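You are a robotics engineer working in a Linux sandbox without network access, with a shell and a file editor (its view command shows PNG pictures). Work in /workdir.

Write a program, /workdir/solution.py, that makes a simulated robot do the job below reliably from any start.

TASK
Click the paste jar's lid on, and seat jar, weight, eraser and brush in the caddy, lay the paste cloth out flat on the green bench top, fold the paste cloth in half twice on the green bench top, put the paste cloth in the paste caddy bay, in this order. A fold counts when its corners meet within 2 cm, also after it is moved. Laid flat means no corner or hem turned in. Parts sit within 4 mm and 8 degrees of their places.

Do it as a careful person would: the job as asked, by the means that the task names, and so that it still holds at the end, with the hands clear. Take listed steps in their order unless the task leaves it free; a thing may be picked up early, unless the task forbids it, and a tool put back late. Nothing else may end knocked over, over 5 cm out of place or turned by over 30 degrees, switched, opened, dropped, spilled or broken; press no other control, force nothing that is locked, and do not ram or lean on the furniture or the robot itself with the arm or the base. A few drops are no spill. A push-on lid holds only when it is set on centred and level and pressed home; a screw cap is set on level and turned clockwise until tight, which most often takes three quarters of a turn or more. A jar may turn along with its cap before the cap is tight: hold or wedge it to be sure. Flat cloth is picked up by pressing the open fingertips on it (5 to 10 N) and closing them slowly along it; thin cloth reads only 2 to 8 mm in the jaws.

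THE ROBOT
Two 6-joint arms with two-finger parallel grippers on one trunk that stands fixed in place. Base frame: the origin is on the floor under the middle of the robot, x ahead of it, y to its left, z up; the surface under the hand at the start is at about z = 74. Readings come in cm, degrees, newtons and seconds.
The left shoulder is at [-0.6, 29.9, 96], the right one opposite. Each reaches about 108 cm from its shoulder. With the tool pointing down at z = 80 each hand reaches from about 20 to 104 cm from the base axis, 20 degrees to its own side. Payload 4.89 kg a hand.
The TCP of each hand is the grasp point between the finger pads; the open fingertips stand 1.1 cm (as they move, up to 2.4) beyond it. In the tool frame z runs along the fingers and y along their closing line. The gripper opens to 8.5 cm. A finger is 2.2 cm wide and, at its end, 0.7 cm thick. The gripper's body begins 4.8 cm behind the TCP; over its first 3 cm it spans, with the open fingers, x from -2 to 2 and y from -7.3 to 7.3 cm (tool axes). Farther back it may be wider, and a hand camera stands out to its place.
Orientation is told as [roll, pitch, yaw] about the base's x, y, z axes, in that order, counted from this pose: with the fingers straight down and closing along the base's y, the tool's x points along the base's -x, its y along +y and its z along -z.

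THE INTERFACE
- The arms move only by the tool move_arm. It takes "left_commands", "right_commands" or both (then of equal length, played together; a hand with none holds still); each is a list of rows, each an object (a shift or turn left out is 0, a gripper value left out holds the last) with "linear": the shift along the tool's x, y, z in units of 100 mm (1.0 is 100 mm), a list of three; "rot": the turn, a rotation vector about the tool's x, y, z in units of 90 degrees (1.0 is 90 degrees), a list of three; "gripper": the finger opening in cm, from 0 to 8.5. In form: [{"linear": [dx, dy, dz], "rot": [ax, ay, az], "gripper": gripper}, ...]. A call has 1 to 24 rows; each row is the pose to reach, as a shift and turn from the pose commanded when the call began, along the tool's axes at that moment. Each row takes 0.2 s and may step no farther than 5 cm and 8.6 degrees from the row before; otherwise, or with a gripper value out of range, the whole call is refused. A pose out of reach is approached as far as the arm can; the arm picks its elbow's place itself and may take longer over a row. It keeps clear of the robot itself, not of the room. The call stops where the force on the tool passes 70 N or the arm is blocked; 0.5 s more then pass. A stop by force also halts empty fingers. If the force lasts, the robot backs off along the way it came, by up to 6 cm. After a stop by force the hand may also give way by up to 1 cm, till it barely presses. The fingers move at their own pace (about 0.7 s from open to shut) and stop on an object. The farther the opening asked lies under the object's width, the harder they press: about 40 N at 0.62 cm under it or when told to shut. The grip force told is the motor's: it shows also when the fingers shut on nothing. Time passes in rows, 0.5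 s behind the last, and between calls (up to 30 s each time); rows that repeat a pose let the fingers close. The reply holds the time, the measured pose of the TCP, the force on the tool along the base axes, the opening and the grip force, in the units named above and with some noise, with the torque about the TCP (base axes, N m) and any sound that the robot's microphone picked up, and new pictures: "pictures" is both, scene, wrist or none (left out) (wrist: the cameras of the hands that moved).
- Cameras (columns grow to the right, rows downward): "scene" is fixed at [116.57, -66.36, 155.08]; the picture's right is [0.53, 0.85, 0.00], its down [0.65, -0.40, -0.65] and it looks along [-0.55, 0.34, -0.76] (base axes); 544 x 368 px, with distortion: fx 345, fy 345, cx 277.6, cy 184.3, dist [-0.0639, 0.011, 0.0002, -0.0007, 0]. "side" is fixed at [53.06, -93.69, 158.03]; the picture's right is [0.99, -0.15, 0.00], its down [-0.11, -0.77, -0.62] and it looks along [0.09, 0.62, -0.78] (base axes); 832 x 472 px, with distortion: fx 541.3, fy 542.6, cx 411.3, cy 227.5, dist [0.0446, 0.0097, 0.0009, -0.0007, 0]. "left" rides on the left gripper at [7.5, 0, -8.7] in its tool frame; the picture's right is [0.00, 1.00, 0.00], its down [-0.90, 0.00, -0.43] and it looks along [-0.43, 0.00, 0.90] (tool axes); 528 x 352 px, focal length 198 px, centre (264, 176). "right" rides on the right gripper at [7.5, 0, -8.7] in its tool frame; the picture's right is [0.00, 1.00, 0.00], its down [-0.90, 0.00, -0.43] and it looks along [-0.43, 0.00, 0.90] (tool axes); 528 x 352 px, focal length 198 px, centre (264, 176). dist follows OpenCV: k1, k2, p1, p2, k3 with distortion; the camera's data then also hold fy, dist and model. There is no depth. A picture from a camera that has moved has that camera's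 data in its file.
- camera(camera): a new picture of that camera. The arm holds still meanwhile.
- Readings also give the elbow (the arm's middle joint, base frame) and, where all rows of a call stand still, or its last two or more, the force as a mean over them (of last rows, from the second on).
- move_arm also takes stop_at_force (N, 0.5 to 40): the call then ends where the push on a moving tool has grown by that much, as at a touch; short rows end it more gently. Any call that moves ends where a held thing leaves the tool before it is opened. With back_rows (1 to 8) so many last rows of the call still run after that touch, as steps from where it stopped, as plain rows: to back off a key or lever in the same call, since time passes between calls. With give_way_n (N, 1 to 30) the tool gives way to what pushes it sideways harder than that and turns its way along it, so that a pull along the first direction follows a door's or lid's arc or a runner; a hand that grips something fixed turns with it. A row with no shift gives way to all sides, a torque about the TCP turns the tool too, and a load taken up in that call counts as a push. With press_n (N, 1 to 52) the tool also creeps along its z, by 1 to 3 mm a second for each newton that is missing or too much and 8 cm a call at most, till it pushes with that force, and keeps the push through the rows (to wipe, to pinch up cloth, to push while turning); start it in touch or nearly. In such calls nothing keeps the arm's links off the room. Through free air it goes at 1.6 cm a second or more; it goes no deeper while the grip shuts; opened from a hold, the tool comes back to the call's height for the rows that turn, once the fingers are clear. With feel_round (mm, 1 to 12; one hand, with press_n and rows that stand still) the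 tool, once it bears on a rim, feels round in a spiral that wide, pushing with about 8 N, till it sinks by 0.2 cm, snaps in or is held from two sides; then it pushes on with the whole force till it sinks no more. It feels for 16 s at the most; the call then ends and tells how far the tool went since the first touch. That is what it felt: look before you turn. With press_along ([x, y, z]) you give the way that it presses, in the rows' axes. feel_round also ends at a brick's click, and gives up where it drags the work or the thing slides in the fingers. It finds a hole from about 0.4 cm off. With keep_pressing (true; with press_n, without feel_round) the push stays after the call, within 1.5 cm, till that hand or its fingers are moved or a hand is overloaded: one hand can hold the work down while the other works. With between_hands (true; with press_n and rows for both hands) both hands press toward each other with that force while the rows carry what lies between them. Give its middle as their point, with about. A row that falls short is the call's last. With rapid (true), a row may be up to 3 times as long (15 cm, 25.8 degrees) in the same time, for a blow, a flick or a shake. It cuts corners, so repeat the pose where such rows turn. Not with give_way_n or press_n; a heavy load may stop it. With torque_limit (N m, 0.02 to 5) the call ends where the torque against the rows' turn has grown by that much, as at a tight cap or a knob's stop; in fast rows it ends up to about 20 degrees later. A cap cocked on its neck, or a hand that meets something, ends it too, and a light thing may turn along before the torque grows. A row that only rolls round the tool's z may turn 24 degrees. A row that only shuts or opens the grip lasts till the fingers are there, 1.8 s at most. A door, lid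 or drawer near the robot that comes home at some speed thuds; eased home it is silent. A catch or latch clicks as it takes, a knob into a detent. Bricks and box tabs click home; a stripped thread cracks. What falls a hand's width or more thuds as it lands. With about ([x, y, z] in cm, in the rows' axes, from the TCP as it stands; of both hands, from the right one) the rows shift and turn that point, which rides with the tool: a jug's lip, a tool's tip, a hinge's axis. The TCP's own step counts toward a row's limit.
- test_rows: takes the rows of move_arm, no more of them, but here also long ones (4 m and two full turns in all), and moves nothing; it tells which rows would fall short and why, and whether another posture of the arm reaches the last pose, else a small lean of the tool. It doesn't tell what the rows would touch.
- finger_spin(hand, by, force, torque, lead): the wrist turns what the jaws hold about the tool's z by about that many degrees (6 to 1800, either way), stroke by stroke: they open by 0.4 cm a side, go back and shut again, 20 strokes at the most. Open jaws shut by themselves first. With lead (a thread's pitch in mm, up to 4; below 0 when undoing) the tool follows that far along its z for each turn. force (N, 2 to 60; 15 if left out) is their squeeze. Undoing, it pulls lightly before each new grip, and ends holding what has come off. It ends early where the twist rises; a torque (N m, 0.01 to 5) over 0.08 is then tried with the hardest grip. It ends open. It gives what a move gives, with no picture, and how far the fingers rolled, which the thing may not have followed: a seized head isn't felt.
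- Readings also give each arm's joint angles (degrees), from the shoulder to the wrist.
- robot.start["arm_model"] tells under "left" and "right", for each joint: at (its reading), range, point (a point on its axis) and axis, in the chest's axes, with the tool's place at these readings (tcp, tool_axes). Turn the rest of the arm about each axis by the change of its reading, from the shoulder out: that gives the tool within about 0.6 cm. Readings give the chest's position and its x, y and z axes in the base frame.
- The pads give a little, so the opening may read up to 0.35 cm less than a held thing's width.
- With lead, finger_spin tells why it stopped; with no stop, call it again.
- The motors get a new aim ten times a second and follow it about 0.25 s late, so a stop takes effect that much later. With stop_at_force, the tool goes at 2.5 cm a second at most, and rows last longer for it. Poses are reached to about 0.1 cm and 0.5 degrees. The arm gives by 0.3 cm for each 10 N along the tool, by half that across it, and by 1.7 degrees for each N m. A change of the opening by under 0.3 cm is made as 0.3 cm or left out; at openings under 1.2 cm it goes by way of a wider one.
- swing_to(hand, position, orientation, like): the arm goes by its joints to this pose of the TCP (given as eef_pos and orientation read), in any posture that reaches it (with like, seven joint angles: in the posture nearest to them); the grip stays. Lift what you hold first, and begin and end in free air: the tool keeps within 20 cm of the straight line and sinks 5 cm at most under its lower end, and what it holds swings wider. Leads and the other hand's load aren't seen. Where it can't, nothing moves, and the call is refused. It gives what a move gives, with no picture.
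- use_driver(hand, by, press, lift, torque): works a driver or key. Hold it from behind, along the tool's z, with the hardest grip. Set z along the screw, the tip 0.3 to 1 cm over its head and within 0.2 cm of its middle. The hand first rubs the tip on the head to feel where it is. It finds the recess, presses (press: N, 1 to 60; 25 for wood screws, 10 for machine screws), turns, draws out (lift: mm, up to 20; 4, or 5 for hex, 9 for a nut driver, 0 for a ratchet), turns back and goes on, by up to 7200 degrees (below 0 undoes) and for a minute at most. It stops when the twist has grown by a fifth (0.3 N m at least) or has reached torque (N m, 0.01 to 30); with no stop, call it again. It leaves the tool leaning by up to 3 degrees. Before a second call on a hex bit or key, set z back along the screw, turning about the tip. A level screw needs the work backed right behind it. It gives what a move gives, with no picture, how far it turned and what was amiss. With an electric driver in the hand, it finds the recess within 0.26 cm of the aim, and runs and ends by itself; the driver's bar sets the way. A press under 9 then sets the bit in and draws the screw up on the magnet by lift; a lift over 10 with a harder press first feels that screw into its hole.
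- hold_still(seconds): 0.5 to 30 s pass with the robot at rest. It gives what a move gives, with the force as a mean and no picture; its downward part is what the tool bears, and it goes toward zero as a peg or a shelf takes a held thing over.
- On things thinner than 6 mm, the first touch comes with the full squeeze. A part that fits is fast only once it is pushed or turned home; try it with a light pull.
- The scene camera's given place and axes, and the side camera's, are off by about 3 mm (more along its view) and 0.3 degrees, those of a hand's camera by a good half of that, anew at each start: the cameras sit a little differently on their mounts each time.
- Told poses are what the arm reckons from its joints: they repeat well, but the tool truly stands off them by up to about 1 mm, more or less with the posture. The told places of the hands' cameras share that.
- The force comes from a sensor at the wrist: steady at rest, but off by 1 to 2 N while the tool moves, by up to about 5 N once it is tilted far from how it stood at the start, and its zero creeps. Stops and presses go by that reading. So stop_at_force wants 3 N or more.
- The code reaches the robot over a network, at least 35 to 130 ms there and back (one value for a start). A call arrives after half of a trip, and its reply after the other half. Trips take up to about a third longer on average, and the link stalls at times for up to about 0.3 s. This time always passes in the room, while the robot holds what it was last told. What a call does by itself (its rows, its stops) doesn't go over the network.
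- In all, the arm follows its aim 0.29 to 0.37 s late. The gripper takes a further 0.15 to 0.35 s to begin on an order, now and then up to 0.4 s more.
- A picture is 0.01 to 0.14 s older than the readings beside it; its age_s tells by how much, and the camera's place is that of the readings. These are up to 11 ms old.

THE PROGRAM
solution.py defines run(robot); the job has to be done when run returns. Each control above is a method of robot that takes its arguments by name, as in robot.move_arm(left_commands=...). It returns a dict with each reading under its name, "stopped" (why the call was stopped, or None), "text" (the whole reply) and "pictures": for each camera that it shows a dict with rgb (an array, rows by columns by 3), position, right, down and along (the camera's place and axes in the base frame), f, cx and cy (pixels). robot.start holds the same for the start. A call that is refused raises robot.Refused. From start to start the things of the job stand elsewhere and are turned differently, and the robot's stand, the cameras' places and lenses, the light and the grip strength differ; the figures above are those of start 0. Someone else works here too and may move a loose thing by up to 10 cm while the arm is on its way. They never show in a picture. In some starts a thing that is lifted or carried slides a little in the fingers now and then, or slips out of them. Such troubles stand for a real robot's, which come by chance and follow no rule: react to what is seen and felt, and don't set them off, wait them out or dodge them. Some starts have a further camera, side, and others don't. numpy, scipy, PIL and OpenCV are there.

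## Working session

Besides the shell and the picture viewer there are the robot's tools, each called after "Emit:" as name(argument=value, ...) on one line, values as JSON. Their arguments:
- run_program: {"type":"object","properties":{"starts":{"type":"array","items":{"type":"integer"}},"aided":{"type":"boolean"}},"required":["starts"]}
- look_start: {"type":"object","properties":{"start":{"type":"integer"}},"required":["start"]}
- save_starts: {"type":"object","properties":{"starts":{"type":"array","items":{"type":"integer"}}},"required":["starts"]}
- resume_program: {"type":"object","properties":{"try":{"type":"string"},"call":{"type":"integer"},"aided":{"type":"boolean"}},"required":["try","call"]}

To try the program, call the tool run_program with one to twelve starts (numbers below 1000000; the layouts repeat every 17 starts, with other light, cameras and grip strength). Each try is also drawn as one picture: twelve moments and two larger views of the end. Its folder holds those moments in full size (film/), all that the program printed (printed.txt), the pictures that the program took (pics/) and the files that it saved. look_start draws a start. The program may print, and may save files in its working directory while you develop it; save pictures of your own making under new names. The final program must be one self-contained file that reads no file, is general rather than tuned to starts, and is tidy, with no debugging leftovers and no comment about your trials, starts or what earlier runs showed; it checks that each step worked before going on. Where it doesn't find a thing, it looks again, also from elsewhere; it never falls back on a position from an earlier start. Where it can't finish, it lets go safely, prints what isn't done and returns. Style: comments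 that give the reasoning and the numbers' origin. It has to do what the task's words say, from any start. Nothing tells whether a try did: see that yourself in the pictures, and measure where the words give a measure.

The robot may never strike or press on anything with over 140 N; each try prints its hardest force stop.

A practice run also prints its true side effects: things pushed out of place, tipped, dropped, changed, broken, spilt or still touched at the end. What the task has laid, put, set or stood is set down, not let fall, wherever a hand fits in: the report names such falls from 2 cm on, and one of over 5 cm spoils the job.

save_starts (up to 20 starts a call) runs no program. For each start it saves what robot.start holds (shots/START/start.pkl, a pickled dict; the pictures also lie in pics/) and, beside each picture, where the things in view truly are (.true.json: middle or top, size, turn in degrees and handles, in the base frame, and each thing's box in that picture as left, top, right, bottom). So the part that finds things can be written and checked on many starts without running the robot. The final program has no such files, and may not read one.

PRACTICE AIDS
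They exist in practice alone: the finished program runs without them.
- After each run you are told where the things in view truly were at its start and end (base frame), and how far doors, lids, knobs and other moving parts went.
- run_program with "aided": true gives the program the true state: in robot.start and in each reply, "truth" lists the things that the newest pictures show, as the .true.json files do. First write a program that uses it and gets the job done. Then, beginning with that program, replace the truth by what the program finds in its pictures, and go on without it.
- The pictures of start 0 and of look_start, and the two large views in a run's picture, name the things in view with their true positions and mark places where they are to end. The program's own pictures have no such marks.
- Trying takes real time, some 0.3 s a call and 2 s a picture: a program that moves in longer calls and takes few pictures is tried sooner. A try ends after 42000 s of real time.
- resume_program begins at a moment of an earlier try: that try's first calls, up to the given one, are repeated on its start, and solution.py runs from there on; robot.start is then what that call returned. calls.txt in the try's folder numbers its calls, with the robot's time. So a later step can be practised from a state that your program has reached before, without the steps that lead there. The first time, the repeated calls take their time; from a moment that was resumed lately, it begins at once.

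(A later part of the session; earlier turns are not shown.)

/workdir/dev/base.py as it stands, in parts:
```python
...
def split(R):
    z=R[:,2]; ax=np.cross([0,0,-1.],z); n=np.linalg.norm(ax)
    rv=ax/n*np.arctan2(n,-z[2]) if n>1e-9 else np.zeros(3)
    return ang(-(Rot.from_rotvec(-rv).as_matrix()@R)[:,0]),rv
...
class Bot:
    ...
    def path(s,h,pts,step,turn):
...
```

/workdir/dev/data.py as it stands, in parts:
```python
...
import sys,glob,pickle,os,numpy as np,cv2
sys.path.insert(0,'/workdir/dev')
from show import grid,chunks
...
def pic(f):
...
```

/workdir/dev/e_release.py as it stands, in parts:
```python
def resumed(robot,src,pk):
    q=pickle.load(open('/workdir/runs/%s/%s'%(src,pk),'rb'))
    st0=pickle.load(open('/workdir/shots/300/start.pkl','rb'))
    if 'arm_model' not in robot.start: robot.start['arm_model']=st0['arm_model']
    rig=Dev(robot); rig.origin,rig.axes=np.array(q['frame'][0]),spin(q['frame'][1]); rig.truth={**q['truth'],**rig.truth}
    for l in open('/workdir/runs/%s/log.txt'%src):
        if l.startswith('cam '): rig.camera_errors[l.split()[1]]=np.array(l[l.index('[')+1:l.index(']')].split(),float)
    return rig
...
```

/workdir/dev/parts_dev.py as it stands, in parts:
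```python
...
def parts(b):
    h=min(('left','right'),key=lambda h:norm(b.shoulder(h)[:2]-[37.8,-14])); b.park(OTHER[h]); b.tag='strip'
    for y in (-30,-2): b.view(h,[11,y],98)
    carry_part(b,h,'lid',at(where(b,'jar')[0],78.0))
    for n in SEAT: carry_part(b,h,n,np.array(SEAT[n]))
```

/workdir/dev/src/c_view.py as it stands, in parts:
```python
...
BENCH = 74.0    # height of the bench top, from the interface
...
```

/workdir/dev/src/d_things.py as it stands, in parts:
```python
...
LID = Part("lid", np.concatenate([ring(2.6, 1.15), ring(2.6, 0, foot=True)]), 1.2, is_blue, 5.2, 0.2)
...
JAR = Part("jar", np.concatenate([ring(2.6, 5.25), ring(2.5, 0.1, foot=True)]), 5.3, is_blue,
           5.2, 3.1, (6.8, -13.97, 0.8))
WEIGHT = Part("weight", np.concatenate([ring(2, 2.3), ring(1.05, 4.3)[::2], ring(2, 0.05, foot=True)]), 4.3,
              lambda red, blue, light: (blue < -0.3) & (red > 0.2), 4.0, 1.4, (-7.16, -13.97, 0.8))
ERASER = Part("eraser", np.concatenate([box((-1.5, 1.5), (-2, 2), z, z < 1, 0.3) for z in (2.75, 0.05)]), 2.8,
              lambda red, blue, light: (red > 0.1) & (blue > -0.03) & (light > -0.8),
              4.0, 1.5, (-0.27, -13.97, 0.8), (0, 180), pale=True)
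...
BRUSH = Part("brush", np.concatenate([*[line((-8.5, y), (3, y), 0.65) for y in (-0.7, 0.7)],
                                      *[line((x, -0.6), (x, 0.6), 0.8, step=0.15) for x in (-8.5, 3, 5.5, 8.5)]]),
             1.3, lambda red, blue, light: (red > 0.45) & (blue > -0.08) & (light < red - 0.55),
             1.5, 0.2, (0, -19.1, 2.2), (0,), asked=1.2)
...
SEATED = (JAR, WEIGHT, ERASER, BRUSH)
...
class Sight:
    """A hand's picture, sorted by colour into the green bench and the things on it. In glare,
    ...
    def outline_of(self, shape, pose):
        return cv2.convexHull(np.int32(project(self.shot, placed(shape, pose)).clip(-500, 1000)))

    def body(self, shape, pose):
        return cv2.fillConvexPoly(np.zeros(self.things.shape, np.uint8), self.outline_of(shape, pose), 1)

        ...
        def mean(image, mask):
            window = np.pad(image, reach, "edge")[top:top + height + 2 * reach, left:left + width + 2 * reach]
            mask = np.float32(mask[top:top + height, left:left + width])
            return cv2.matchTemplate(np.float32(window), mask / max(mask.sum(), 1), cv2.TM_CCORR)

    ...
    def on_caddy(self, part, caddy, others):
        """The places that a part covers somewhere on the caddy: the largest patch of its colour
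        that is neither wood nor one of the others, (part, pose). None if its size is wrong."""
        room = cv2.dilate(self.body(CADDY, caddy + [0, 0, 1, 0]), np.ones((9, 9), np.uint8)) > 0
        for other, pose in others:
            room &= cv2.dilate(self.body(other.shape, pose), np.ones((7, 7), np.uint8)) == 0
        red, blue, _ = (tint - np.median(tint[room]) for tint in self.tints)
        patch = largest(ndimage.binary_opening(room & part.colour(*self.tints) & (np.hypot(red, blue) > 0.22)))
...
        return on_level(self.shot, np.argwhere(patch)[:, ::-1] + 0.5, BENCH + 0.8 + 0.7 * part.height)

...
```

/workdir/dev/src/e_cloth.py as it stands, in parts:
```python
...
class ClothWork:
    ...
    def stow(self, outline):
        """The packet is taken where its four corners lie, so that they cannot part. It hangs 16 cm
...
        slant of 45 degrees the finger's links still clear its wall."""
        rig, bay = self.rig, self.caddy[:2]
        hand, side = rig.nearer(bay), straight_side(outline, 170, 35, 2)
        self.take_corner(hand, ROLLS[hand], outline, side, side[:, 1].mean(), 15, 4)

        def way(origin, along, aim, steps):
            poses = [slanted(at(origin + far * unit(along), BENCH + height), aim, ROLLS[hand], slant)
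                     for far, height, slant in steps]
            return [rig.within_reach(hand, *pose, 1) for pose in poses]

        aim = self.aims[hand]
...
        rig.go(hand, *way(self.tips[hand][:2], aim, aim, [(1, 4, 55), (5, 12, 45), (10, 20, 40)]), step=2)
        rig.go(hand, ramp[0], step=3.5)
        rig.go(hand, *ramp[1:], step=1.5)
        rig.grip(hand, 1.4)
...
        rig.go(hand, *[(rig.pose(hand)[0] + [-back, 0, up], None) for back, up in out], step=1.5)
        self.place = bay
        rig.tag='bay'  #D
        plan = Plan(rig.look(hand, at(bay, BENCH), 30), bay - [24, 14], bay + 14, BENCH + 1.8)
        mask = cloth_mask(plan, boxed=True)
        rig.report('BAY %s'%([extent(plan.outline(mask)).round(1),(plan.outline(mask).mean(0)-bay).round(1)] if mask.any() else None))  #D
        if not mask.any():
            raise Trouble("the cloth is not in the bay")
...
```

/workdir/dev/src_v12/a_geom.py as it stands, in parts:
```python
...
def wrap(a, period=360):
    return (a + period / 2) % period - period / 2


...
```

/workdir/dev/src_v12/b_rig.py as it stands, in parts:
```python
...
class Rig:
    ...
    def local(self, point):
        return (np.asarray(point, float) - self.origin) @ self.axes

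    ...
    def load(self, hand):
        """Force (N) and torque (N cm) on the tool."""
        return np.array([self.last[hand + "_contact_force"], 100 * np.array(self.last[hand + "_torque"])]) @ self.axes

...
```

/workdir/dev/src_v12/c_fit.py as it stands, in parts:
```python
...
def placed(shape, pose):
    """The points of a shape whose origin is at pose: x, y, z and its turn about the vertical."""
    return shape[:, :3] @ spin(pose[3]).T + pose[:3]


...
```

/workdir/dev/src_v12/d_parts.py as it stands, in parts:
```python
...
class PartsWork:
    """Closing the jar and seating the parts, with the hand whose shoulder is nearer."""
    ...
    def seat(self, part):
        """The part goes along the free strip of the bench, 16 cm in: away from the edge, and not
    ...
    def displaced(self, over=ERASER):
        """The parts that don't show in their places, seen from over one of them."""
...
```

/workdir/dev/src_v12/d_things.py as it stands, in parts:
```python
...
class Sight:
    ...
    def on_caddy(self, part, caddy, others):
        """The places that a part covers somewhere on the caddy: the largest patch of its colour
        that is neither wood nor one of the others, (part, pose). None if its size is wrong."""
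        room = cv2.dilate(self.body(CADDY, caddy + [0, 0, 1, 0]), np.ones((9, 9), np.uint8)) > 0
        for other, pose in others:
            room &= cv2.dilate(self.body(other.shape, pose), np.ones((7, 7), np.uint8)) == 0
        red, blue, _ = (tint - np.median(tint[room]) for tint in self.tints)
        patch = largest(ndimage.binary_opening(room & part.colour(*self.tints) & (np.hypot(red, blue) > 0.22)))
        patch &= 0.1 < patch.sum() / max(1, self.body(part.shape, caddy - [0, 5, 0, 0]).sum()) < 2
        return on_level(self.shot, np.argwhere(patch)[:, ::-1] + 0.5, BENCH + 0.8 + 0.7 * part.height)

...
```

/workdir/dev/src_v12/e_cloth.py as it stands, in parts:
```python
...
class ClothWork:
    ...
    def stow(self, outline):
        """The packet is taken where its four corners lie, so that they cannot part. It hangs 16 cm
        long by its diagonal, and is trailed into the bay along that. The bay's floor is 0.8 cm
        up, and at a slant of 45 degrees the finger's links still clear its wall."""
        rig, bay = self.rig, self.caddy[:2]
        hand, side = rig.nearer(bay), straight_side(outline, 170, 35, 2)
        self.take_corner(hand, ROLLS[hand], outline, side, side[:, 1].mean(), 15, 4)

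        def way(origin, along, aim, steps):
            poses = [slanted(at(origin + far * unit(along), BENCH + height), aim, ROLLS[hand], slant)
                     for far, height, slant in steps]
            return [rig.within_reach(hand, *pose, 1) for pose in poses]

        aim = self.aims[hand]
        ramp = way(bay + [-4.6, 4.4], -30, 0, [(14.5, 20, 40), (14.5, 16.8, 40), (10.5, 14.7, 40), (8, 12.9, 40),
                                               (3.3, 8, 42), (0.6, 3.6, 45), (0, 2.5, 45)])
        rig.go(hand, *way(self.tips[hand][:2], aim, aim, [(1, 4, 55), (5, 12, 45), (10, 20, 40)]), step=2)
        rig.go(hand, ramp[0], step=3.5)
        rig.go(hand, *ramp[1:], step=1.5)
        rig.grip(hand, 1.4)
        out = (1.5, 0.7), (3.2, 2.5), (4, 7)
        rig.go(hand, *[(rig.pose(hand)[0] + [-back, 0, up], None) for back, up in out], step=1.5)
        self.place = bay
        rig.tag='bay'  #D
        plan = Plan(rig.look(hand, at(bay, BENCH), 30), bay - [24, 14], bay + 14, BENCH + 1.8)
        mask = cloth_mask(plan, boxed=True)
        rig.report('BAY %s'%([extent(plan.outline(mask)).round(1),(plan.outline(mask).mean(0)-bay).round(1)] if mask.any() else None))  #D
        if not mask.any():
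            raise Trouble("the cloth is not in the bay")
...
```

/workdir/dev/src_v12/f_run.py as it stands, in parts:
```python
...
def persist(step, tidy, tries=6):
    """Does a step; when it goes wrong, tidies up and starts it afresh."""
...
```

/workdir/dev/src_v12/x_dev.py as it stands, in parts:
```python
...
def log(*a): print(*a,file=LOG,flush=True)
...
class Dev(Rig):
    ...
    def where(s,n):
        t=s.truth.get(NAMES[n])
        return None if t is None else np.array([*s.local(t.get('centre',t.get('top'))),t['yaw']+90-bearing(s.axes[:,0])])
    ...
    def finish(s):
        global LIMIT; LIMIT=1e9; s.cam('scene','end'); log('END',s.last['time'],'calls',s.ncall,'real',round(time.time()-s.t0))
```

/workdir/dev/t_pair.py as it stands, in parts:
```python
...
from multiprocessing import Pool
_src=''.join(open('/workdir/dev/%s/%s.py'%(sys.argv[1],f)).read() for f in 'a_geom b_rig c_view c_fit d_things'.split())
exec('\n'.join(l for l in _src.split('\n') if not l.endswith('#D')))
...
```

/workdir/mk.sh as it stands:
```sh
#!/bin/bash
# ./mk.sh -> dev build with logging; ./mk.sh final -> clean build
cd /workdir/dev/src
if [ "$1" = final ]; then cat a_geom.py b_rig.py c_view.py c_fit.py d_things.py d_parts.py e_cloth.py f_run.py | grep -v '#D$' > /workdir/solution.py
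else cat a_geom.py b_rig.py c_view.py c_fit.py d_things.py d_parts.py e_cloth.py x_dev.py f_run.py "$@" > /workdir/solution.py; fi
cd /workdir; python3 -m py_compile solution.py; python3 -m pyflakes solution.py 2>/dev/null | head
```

Emit:
resume_program(try="040_start482", call=508, aided=true)

```text
start 482: the program ran to its end; ended at 726 s after 18 calls; force stops 0; side effects: rinse tray was pushed out of place; picture: runs/046_start482/film.png
truly, at the start (base frame, cm): paste jar middle [85.8, -12.2, 76.4], turned 177.0 degrees; brass weight middle [74.4, -18.5, 76.1], turned 173.0 degrees; eraser middle [61.8, -41.0, 75.4], turned 98.0 degrees; paste brush middle [54.9, -33.0, 74.6], turned -37.0 degrees; jar lid middle [68.5, -36.3, 74.6], turned -97.0 degrees; paste cloth middle [69.3, -56.2, 75.6], its own corners [[66.2, -52.3, 74.5], [55.8, -53.2, 74.1], [73.3, -69.3, 74.5], [82.7, -55.5, 74.6]], 49% lying open; green bench top top [66.5, -72.1, 74.0], turned -135.0 degrees; paste caddy bay top [95.5, -31.7, 74.8], turned -135.0 degrees; letter m block middle [54.9, -71.9, 76.0], turned -135.0 degrees; type spacer middle [51.5, -75.3, 75.8], turned -135.0 degrees; letter k block middle [58.3, -68.5, 76.0], turned -135.0 degrees; letter r block middle [58.3, -75.3, 76.0], turned -135.0 degrees; letter e block middle [54.9, -78.7, 76.0], turned -135.0 degrees; letter o block middle [61.7, -71.9, 76.0], turned -135.0 degrees; type board middle [58.3, -75.3, 74.6], turned -135.0 degrees; letter t block middle [58.3, -82.1, 76.0], turned -135.0 degrees
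truly, at the end (base frame, cm): paste jar middle [90.5, -46.3, 77.2], turned 159.0 degrees; brass weight middle [80.7, -36.4, 76.9], turned 162.0 degrees; eraser middle [85.6, -41.3, 76.2], turned 45.0 degrees; paste brush middle [82.2, -45.2, 76.8], turned -135.0 degrees; jar lid middle [90.5, -46.3, 79.5], turned -96.0 degrees; paste cloth middle [95.9, -32.7, 75.6], its own corners [[96.5, -24.4, 75.4], [95.9, -24.2, 74.9], [96.4, -24.0, 75.1], [97.0, -24.6, 75.2]], 25% lying open; green bench top top [66.5, -72.1, 74.0], turned -135.0 degrees; paste caddy bay top [95.5, -31.7, 74.8], turned -135.0 degrees; paste caddy middle [91.9, -35.4, 75.7], turned -135.0 degrees; drip tray middle [76.7, -61.4, 74.9], turned -136.0 degrees; second right window handle middle [96.4, 6.6, 117.7], turned to 0.0 degrees (shut 0.0, open 90.0)
truly, parts that move: second right window handle turns from 0 (shut) to 90 (open) degrees: 0 at the start, 0 to 0 on the way, 0 at the end
down 0.7 [27.9  6.5] x [-0.1 -0.2  0.   0.3] y [ 0.1 -0.3  0.2  0.1] z [2.7 2.6 2.5 2.3] [-1.  0. -0.]
open 0.8 [27.6  6.5] x [ 0.1 -0.3 -0.1  0.3] y [ 0.  -0.3  0.2  0.2] z [2.9 2.4 2.3 2.2] [1. 1. 0.]
[-1.  1.  2.][-1.  1. -3.][-1.  1. -3.][-1.  1. -3.]BAY 1.2 [27.3  6.5] x [ 0.1 -0.5 -0.2  0.6] y [-0.  -0.3  0.2  0.2] z [1.4 0.9 1.1 1.2] [-1. -1. -0.]
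[-0.07084396  0.07057715  0.8         0.        ]
```

Emit:
resume_program(try="040_start486", call=360, aided=true)

```text
start 486: the program ran to its end; ended at 656 s after 19 calls; force stops 0; side effects: rinse tray was pushed out of place; picture: runs/047_start486/film.png
truly, at the start (base frame, cm): paste jar middle [66.9, 55.5, 76.4], turned 16.0 degrees; brass weight middle [72.8, 30.0, 76.1], turned -96.0 degrees; eraser middle [63.0, 14.9, 75.4], turned -52.0 degrees; paste brush middle [62.8, 39.8, 74.6], turned -15.0 degrees; jar lid middle [70.3, 42.3, 74.6], turned -100.0 degrees; paste cloth middle [92.5, 15.0, 76.0], its own corners [[86.8, 21.4, 74.5], [85.4, 6.1, 74.5], [92.4, 7.1, 76.4], [100.4, 20.2, 74.1]], 37% lying open; green bench top top [98.0, 1.0, 74.0], turned -90.0 degrees; paste caddy bay top [90.0, 50.1, 74.8], turned -90.0 degrees; second right window handle middle [63.5, 77.9, 117.7], turned to 0.0 degrees (shut 0.0, open 90.0); letter k block middle [89.7, -2.2, 76.0], turned -90.0 degrees; letter m block middle [89.7, -7.0, 76.0], turned -90.0 degrees; type spacer middle [89.7, -11.8, 75.8], turned -90.0 degrees; drip tray middle [87.5, 14.6, 74.9], turned -86.0 degrees
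truly, at the end (base frame, cm): paste jar middle [96.8, 36.2, 77.2], turned -17.0 degrees; brass weight middle [82.8, 36.2, 76.9], turned -100.0 degrees; eraser middle [89.6, 36.1, 76.2], turned -90.0 degrees; paste brush middle [90.1, 31.0, 76.8], turned -91.0 degrees; jar lid middle [96.8, 36.2, 79.5], turned -136.0 degrees; paste cloth middle [90.5, 49.4, 75.4], its own corners [[85.4, 56.0, 75.3], [85.2, 55.9, 74.9], [85.2, 56.2, 75.0], [85.8, 56.1, 75.2]], 26% lying open; green bench top top [98.0, 1.0, 74.0], turned -90.0 degrees; paste caddy bay top [90.0, 50.1, 74.8], turned -90.0 degrees; paste caddy middle [90.0, 45.0, 75.7], turned -90.0 degrees; drip tray middle [97.6, 14.6, 74.9], turned -86.0 degrees
truly, parts that move: second right window handle turns from 0 (shut) to 90 (open) degrees: 0 at the start, 0 to 0 on the way, 0 at the end
down 0.5 [27.9  6.2] x [-0.1  0.  -0.1  0.2] y [-0.  -0.   0.1 -0. ] z [2.7 2.3 2.5 2.3] [1. 0. 2.]
open 0.7 [27.5  6.2] x [ 0.  -0.1 -0.2  0.2] y [ 0.1 -0.1  0.  -0. ] z [2.8 2.1 2.4 2.3] [2. 1. 3.]
[2. 0. 5.][1. 0. 1.][0. 0. 1.][1. 1. 1.]BAY 0.7 [27.3  6.3] x [ 0.  -0.2 -0.2  0.4] y [-0.  -0.2  0.1  0.1] z [1.3 0.9 1.  1.2] [-0.  1.  0.]
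[0.  0.  0.8 0. ]
```

```bash
cd /workdir && python3 - <<'E'
import sys; sys.path.insert(0,'dev'); from ed import *
sub('e_cloth',[('''        long by its diagonal, and is trailed into the bay along that. The bay's floor is 0.8 cm
        up, and at a slant of 45 degrees the finger's links still clear its wall."""''',
'''        long by its diagonal, and is trailed into the bay along that. The way ends low and nearly
        level: slack would let the corners flop and part. The bay's floor is 0.8 cm up, and at a
        slant of 45 degrees the finger's links still clear its wall."""'''),
('''        ramp = way(bay + [-4.6, 4.4], -30, 0, [(14.5, 20, 40), (14.5, 16.8, 40), (10.5, 14.7, 40), (8, 12.9, 40),
                                               (3.3, 8, 42), (0.6, 3.6, 45), (0, 2.5, 45)])
''','''        ramp = way(bay + [-3.5, 4.6], -31, 0, [(14, 20, 40), (14, 16.8, 40), (10.5, 14.7, 40), (8.3, 12.7, 40),
                                               (4.8, 7.6, 42), (2.8, 3.8, 45), (1.5, 2.3, 45), (0, 1.95, 45)])
'''),
("out = (1.5, 0.7), (3.2, 2.5), (4, 7)","out = (0.8, 0.1), (1.8, 0.8), (3.2, 2.8), (4, 7)")])
sub('d_things',[("patch &= 0.1 < patch.sum() / max(1, self.body(part.shape, caddy - [0, 5, 0, 0]).sum()) < 2",
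"patch &= 0.1 < patch.sum() / cv2.contourArea(self.outline_of(part.shape, caddy - [0, 5, 0, 0])) < 2")])
E
cat dev/e_lying.py; grep -n "^2[01][0-9] \|^19[0-9] " runs/041_start499/calls.txt | head -0; awk '$2>240 && $2<256' runs/041_start499/calls.txt
cat > dev/t_oncaddy.py <<'E'
import sys,pickle,glob; sys.path.insert(0,'/workdir/dev'); from fin import *
from data import pic
P={'jar':JAR,'weight':WEIGHT,'eraser':ERASER,'brush':BRUSH}
for f in sorted(glob.glob('/workdir/runs/0[34]*/p*_fetch_*.pkl')):
    q=pic(f); n=f.split('_')[-1][:-4]
    if n not in P or 'bay' not in q['T']: continue
    caddy=np.array([*q['T']['bay'][0][:2],74,q['T']['bay'][1]-90]); caddy[3]=wrap(caddy[3],180) if abs(wrap(caddy[3],180))<20 else wrap(caddy[3],90)
    others=[(o,np.array([*placed(np.array([o.seat]),caddy)[0],caddy[3]])) for o in SEATED[:SEATED.index(P[n])]]
    patch=Sight(q).on_caddy(P[n],caddy,others); t=q['T'][n][0]
    on=abs(t[0]-32)<12 and -22<t[1]<12 and t[2]>70
    if on!=bool(len(patch)) or '499' in f and on and int(f.split('/')[-1][1:4])<50: print(q['name'],t.round(1),on,patch.mean(0).round(1) if len(patch) else None)
E
python3 dev/t_oncaddy.py
```

```text
def run(robot):
    st0=pickle.load(open('/workdir/shots/300/start.pkl','rb'))
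    if 'arm_model' not in robot.start: robot.start['arm_model']=st0['arm_model']
    rig=Dev(robot); A=spin(-1); rig.origin,rig.axes=at((94.9,45.1),0)-32*A[:,0],A
    parts=PartsWork(rig,np.array([32,0,74,0.]))
    try:
        rig.rise(parts.hand,5); calibrate_hand(rig,parts)
        parts.handled={LID,JAR,WEIGHT}; parts.origin=np.array([15.1,-31.65,74,0])
        persist(lambda: parts.seat(WEIGHT),parts.put_back)
        log('left',[p.name for p in parts.displaced()])
    except Exception:
        import traceback; log(traceback.format_exc())
    rig.finish()
189 240.7 s move_arm
190 243.8 s move_arm
191 244.9 s move_arm
192 244.9 s camera
193 247.4 s move_arm
194 248.6 s move_arm
195 250.1 s move_arm
196 251.2 s move_arm
197 253.9 s move_arm
198 253.9 s camera
199 254.0 s camera
031/413/p021_fetch_jar [18.9  5.5 76.4] False [21.1  5.5]
031/413/p022_fetch_jar [18.9  5.5 76.4] False [20.9  5.6]
031/413/p047_fetch_eraser [20.9 -7.8 84.7] True None
031/416/p022_fetch_jar [18.9  0.3 76.4] False [20.8  0.5]
031/416/p045_fetch_eraser [ 24.5 -14.2  77.3] True None
031/416/p046_fetch_eraser [ 24.5 -14.2  77.3] True None
031/416/p053_fetch_eraser [ 24.5 -14.2  77.3] True None
031/416/p054_fetch_eraser [ 24.5 -14.2  77.3] True None
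031/416/p061_fetch_eraser [ 24.5 -14.2  77.3] True None
031/416/p062_fetch_eraser [ 24.5 -14.2  77.3] True None
037/444/p023_fetch_eraser [ 25.  -14.1  77.3] True None
037/444/p024_fetch_eraser [ 25.  -14.1  77.3] True None
041/499/p033_fetch_eraser [ 33.8 -14.   77.4] True [ 32.5 -14. ]
041/499/p034_fetch_eraser [ 33.8 -14.   77.4] True [ 32.5 -14.2]
041/499/p046_fetch_brush [ 32.1 -19.1  76.9] True [ 29.6 -19.2]
041/499/p047_fetch_brush [ 32.1 -19.1  76.9] True [ 29.4 -18.9]
```

```bash
cd /workdir && python3 - <<'E'
s=open('dev/e_release.py').read()
s=s[:s.index('BACK=[')]+'''
def run(robot):
    src='041_start499'
    rig=resumed(robot,src,'p045_caddy_brush.pkl')
    caddy=rig.where('caddy'); caddy[2]=BENCH; parts=PartsWork(rig,caddy)
    q=pickle.load(open('/workdir/runs/%s/p044_close_brush.pkl'%src,'rb'))['truth']['paste brush']
    try:
        parts.handled={LID,JAR,WEIGHT,ERASER,BRUSH}; parts.origin=np.array([*rig.local(q['centre'])[:2],74,0])
        persist(lambda: parts.seat(BRUSH),parts.put_back)
        log('left',[p.name for p in parts.displaced()])
    except Exception:
        import traceback; log(traceback.format_exc())
    rig.finish(); print(open('log.txt').read()[-1500:])
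'''
open('dev/e_brushfetch.py','w').write(s)
E
./mk.sh ../e_brushfetch.py
```

```text
(no output)
```

Emit:
resume_program(try="041_start499", call=196, aided=true)

```text
start 499: the program ran to its end; ended at 309 s after 46 calls; force stops 0; side effects: none; picture: runs/048_start499/film.png
truly, at the start (base frame, cm): paste jar middle [85.8, -12.2, 76.4], turned 177.0 degrees; brass weight middle [74.4, -18.5, 76.1], turned 173.0 degrees; eraser middle [61.8, -41.0, 75.4], turned 98.0 degrees; paste brush middle [54.9, -33.0, 74.6], turned -37.0 degrees; jar lid middle [68.5, -36.3, 74.6], turned -97.0 degrees; paste cloth middle [69.3, -56.2, 75.6], its own corners [[66.2, -52.3, 74.5], [55.8, -53.2, 74.1], [73.3, -69.3, 74.5], [82.7, -55.5, 74.6]], 49% lying open; green bench top top [66.5, -72.1, 74.0], turned -135.0 degrees; paste caddy bay top [95.5, -31.7, 74.8], turned -135.0 degrees; letter k block middle [58.3, -68.5, 76.0], turned -135.0 degrees; letter m block middle [54.9, -71.9, 76.0], turned -135.0 degrees; letter o block middle [61.7, -71.9, 76.0], turned -135.0 degrees; letter r block middle [58.3, -75.3, 76.0], turned -135.0 degrees; type spacer middle [51.5, -75.3, 75.8], turned -135.0 degrees; drip tray middle [72.9, -57.5, 74.9], turned -135.0 degrees; type board middle [58.3, -75.3, 74.6], turned -135.0 degrees; letter e block middle [54.9, -78.7, 76.0], turned -135.0 degrees
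truly, at the end (base frame, cm): paste jar middle [90.6, -46.5, 77.2], turned 157.0 degrees; brass weight middle [80.7, -36.5, 76.9], turned 162.0 degrees; eraser middle [85.5, -41.4, 76.2], turned 45.0 degrees; paste brush middle [82.1, -45.2, 76.8], turned -135.0 degrees; jar lid middle [90.6, -46.5, 79.5], turned -97.0 degrees; paste cloth middle [69.3, -56.2, 75.6], its own corners [[66.2, -52.3, 74.5], [55.8, -53.2, 74.1], [73.3, -69.3, 74.5], [82.7, -55.5, 74.6]], 49% lying open; green bench top top [66.5, -72.1, 74.0], turned -135.0 degrees; paste caddy bay top [95.6, -31.7, 74.8], turned -135.0 degrees; paste caddy middle [91.9, -35.3, 75.7], turned -135.0 degrees; drip tray middle [72.9, -57.5, 74.9], turned -135.0 degrees
truly, parts that move: second right window handle turns from 0 (shut) to 90 (open) degrees: 0 at the start, 0 to 0 on the way, 0 at the end
fetch [ 29.3 -18.9] t 264.6 right [ 29.3 -18.9  78.7] 0 [-0.  0.] F [-0.7, -1.5, 0.1] w 1.48
saw brush q0.65 [0.17 0.02] 0.2
took brush 1.48 hold 0 0 0
slip -0.2
saw caddy q0.69 [-0.03 -0.07] -0.0
  down 0.58 [-0.5  0.1 -0.1] [-0.07 -0.06] z76.6 tilt1
  touch 0.03 [-2.1 -1.5  7.1] [2.5 1.7] [-0.    0.01] z76.2 tilt1
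SET brush [-0.    0.01] z76.2 tilt1
saw brush q0.00 [ 0.05 -0.04] -0.0
SEEN ('jar', True, '[ 0.13 -0.03] z74.8 tilt0') ('weight', True, '[0.02 0.04] z74.8 tilt0') ('eraser', True, '[-0.01 -0.03] z74.8 tilt0') ('brush', True, '[-0.    0.01] z76.2 tilt1')
left []
END 308.5 calls 46 real 214
```

```bash
cd /workdir && ./mk.sh && python3 dev/dry.py 0 10 2>&1 | tail -6; ./mk.sh final && python3 dev/lint.py; awk 'length>120{print FILENAME": "FNR}' solution.py; wc -l solution.py; grep -nE "log\(|#D|rig\.tag|truth|open\(|pickle|start [0-9]|run [0-9]" solution.py; rm -rf dev/src_v12; cp -r dev/src dev/src_v12; cp solution.py dev/final_v12.py; cat dev/src/a_geom.py; sed -n 1,145p dev/src/c_fit.py
```

```text
0 [-84.  -0.] [-25. -60.] time 442 calls 314 pics 67
   | bite [('r', -35, [0.0, 0.0, 0.0], 0.36), ('l', -35, [0.0, 0.0, 0.0], 0.36)] | comb 20.0 | bite [('r', -35, [0.0, 0.0, 0.0], 0.36), ('l', -35, [0.0, 0.0, 0.0], 0.36)] | comb 20.0 | bite [('r', -40, [0.0, 0.0, 0.0], 0.36), ('l', -20.0, [0.0, 0.0, 0.0], 0.36)] | bite [('l', -15.000000000000014, [0.0, 0.0, 0.0], 0.36)] | bite [('r', 15.000000000000014, [0.0, 0.0, 0.0], 0.36)]
   out right short -14.8 [-4.0, -45.0, 87.0] 
   out left gap -7.7 [-6.0, -44.0, 86.0] ('w3', 'upper')
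10 [-52.  -9.] [-52. -93.] time 437 calls 383 pics 67
   | bite [('r', 0, [0.0, 0.0, 0.0], 0.36), ('l', 0.0, [0.0, 0.0, 0.0], 0.36)] | comb 24 | bite [('r', 0, [0.0, 0.0, 0.0], 0.36), ('l', 0.0, [0.0, 0.0, 0.0], 0.36)] | comb 24 | bite [('r', 0, [0.0, 0.0, 0.0], 0.36), ('l', 0.0, [0.0, 0.0, 0.0], 0.36)] | bite [('l', -15.000000000000014, [0.0, 0.0, 0.0], 0.36)] | bite [('l', 15.000000000000014, [0.0, 0.0, 0.0], 0.36)]
unused is_blue {'light'}
attrs? set()
1821 solution.py
392:    log = np.log(rgb)
"""Closes the paste jar, seats jar, weight, eraser and brush in the caddy, then lays the paste cloth
out, folds it twice and puts it in the caddy's bay.

Everything is found in pictures. The fixed cameras give the caddy and the bench's front edge, which
set the working frame; the hands' cameras measure each thing from close by, before and after it is
handled. Lengths are in cm, angles in degrees and forces in N."""

import itertools
from contextlib import suppress
from dataclasses import dataclass, replace
from typing import Callable

import cv2
import numpy as np
from scipy import ndimage
from scipy.optimize import least_squares
from scipy.spatial.transform import Rotation
from scipy.stats import siegelslopes

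# ---------------------------------------------------------------- geometry

DOWN = np.diag([-1.0, 1.0, -1.0])   # tool axes at orientation [0, 0, 0], from the interface


def wrap(a, period=360):
    return (a + period / 2) % period - period / 2


def bearing(v):
    return float(np.degrees(np.arctan2(v[1], v[0])))


def unit(a):
    return np.array([np.cos(np.radians(a)), np.sin(np.radians(a))])


def norm(v):
    return float(np.linalg.norm(v))


def at(xy, z):
    return np.array([xy[0], xy[1], z], float)


def spin(a):
    return Rotation.from_euler("z", a, degrees=True).as_matrix()


def turned(xy, a):
    return np.asarray(xy, float) @ spin(a)[:2, :2].T


def tool(yaw, lean=(0.0, 0.0)):
    """Tool axes. The jaws close along yaw + 90 and the camera sits at yaw + 180; lean is a
    level vector, in degrees, that tells where the fingers point off the vertical."""
    tip = Rotation.from_rotvec([lean[1], -lean[0], 0.0], degrees=True).as_matrix()
    return tip @ spin(yaw) @ DOWN


def yaw_and_lean(axes):
    z = axes[:, 2]
    off = norm(z[:2])
    lean = z[:2] / max(off, 1e-9) * np.degrees(np.arctan2(off, -z[2]))
    upright = (tool(0, lean) @ DOWN).T @ axes
    return bearing(-upright[:, 0]), lean


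def tip_length(opening):
    """How far the fingertips stand beyond the TCP: the jaws swing on links (felt on the bench)."""
    return float(np.interp(opening, [0, 3, 5, 7, 8.5], [2.4, 2.35, 2.15, 1.7, 1.1]))


def slanted(tip, aim, roll, slant=60):
    """The pose with shut fingertips at tip, pointing along the bearing aim. At a roll of 90 or
    -90 the jaws close in an upright plane, and at 60 degrees one finger gets under a hem."""
    axes = tool(aim + roll, slant * unit(aim))
    return tip - tip_length(0) * axes[:, 2], axes


# ---------------------------------------------------------------- fitting shapes to pictures

FINGER_ROW = 195    # in a hand's picture the fingertips begin just below this row


def line(a, b, z, foot=False, step=0.5):
    """Edge points as rows of x, y, z, the edge's direction, and whether it is at the foot."""
    a, b = np.array(a, float), np.array(b, float)
    count = max(3, round(norm(b - a) / step))
    return np.array([[*(a + (b - a) * (k + 1) / (count + 1)), z, *(b - a) / norm(b - a), foot] for k in range(count)])


def box(x, y, z, foot=False, step=0.5):
    corners = [(x[0], y[0]), (x[1], y[0]), (x[1], y[1]), (x[0], y[1])]
    return np.concatenate([line(a, b, z, foot, step) for a, b in zip(corners, corners[1:] + corners[:1])])


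def ring(radius, z, foot=False, centre=(0, 0)):
    return np.array([[*(centre + radius * unit(a)), z, *unit(a + 90), foot] for a in range(0, 360, 10)])


def placed(shape, pose):
    """The points of a shape whose origin is at pose: x, y, z and its turn about the vertical."""
    return shape[:, :3] @ spin(pose[3]).T + pose[:3]


def remounted(shot, error):
    """A picture's camera, shifted and turned along its own axes by six numbers (cm, degrees)."""
    axes = np.array([shot["right"], shot["down"], shot["along"]])
    right, down, along = Rotation.from_rotvec(error[3:], degrees=True).as_matrix().T @ axes
    return {**shot, "position": shot["position"] + error[:3] @ axes, "right": right, "down": down, "along": along}


class Edges:
    """The colour edges of a picture. Hue counts more than light, which shadows change too."""

    def __init__(self, shot, blur=0.9, rows=FINGER_ROW):
        self.shot, self.rows = shot, min(rows, len(shot["rgb"]) - 3)
        red, blue, light = tints(shot["rgb"].astype(np.float32) + 40)
        smooth = cv2.GaussianBlur(np.dstack([light, 2 * red, 2 * blue]), (0, 0), blur)
        self.slopes = [np.float32(blur * slope) for slope in np.gradient(smooth, axis=(1, 0))]

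    def visible(self, shape, pose):
        """The part of a shape that the picture can show, and the edges' normals in it."""
        points, along = placed(shape, pose), np.pad(turned(shape[:, 3:5], pose[3]), ((0, 0), (0, 1)))
        pixels = project(self.shot, points)
        facing = np.cross(self.shot["position"] - points, along)[:, 2] > 0
        keep = (facing | (shape[:, 5] == 0)) & np.all(
            (pixels > 3) & (pixels < [self.shot["rgb"].shape[1] - 3, self.rows]), 1)
        way = project(self.shot, points[keep] + 0.01 * along[keep]) - pixels[keep]
        return shape[keep], way[:, ::-1] * [1, -1] / np.linalg.norm(way, axis=1, keepdims=True)

    def strength(self, pixels, normals):
        """How sharply the colour changes across an edge at these pixels, and not along it."""
        at_pixels = np.float32(pixels - 0.5)
        du, dv = (cv2.remap(slope, at_pixels, None, cv2.INTER_LINEAR) for slope in self.slopes)
        u, v = normals[:, :1], normals[:, 1:]
        across, along = np.linalg.norm(du * u + dv * v, axis=-1), np.linalg.norm(dv * u - du * v, axis=-1)
        return np.maximum(across - 0.6 * along, 0)

    def search(self, shape, pose, reach, swing, step):
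        """The pose, within reach (cm) and swing (degrees), at which most edges are met."""
        size = np.linalg.norm(shape[:, :2], axis=1).mean()
        line_of = np.linspace(-reach, reach, 2 * round(reach / step) + 1)
        shifts = np.array([[x, y, 0] for x in line_of for y in line_of])
        best = 0.0, np.array(pose, float)
        for turn in np.linspace(-swing, swing, 2 * round(np.radians(swing) * size / step) + 1):
            trial = pose + np.array([0, 0, 0, turn])
            part, normals = self.visible(shape, trial)
            if len(part) > 12:
                found = self.strength(project(self.shot, placed(part, trial) + shifts[:, None]), normals)
                scores = (found / (found + 0.07)).mean(1)
                if scores.max() > best[0]:
                    best = scores.max(), trial + [*shifts[scores.argmax()], 0]
        return best[1]

    def matches(self, shape, pose, reach):
        """Pairs points of the shape with the sharpest edge within reach (pixels) across them."""
        part, normals = self.visible(shape, pose)
        if len(part) == 0:
            return part, normals, normals, np.zeros(0)
        steps = np.arange(-reach, reach + 0.01, 0.25)
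        pixels = project(self.shot, placed(part, pose))
        found = self.strength(pixels + steps[:, None, None] * normals, normals)
        found = ndimage.gaussian_filter1d(found, 1.5, 0, mode="nearest")
        peak, every = found.argmax(0), np.arange(len(part))
        inner = np.clip(peak, 1, len(steps) - 2)
        before, top, after = (found[inner + k, every] for k in (-1, 0, 1))
        offset = steps[inner] + 0.125 * np.clip((after - before) / (2 * top - before - after + 1e-9), -2, 2)
        return part, normals, pixels + offset[:, None] * normals, (peak == inner) * top / (top + 0.02)


def adjust(pairs, shots, pose, leeway, width):
    """Robust least squares over paired edge points. The unknowns are the pose and the camera's
    error (see remounted), each held to its first value within its leeway."""
    start = values = np.array([*pose, *np.zeros(6)])
    weights = np.concatenate([pair[3] for pair in pairs])

    def misses(v):
        return np.concatenate([((project(remounted(shot, v[4:]), placed(part, v[:4])) - target) * normals).sum(1)
                               for shot, (part, normals, target, _) in zip(shots, pairs)])

    for width in (3 * width, width):
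        # Pixels along one edge err alike, so each counts as known to 1.5 pixels only.
        trust = weights / np.hypot(1, misses(values) / width) / 1.5
        values = least_squares(lambda v: np.append(trust * misses(v), (v - start) / leeway),
                               values, x_scale=leeway, max_nfev=4).x
    found = (np.abs(misses(values)) < 1) & (weights > 0.4)
    return values[:4], found.sum() / max(len(found), 20), values[4:]


def settle(edges, shape, pose, swing, rise=0):
    """Draws a pose that is right to about two pixels onto the edges."""
    leeway = np.array([1, 1, rise, swing, *np.zeros(6)]) + 1e-4
    for width in (3, 2, 1.5):
        pose, share, _ = adjust([edges.matches(shape, pose, width)], [edges.shot], pose, leeway, 0.3 * width)
    return pose, share


def fit(shot, shape, pose, reach, swing=0, rise=0, rows=FINGER_ROW):
    """The pose of a shape near a guess, and the share of its edges that bear it out. It may lie
    within reach (cm) aside, swing (degrees) turned and rise (cm) higher or lower. The search
    steps by three pixels on a blurred picture, then by one."""
    pixel = norm(shot["position"] - pose[:3]) / shot["f"]
    size = np.linalg.norm(shape[:, :2], axis=1).mean()
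    coarse, sharp, fits = Edges(shot, 2.2, rows), Edges(shot, 0.9, rows), []
    for lift in np.linspace(-rise, rise, 2 * round(rise / 0.4) + 1):
        found = coarse.search(shape, pose + np.array([0, 0, lift, 0]), reach, swing, 3 * pixel)
        found = sharp.search(shape, found, 5 * pixel, min(swing, np.degrees(3 * pixel / size)), pixel)
        fits.append(settle(sharp, shape, found, swing, rise))
    return max(fits, key=lambda found: found[1])


def calibrate(shots, shape, pose):
    """A hand camera's error, from pictures of one shape taken with the wrist rolled differently.
    The leeways are the interface's figures for how differently a camera sits."""
    poses = [fit(shot, shape, pose, 2.5, 3, 0.8)[0] for shot in shots]
    error = np.zeros(6)
    for width in (2, 2, 1.5):
        pairs = [Edges(remounted(shot, error)).matches(shape, seen, width) for shot, seen in zip(shots, poses)]
        pose, share, error = adjust(pairs, shots, pose, np.array([2, 2, 1e-4, 5, 0.2, 0.2, 0.4, 0.2, 0.2, 0.2]), 0.6)
        poses = [pose] * len(shots)
    return pose, share, error
```

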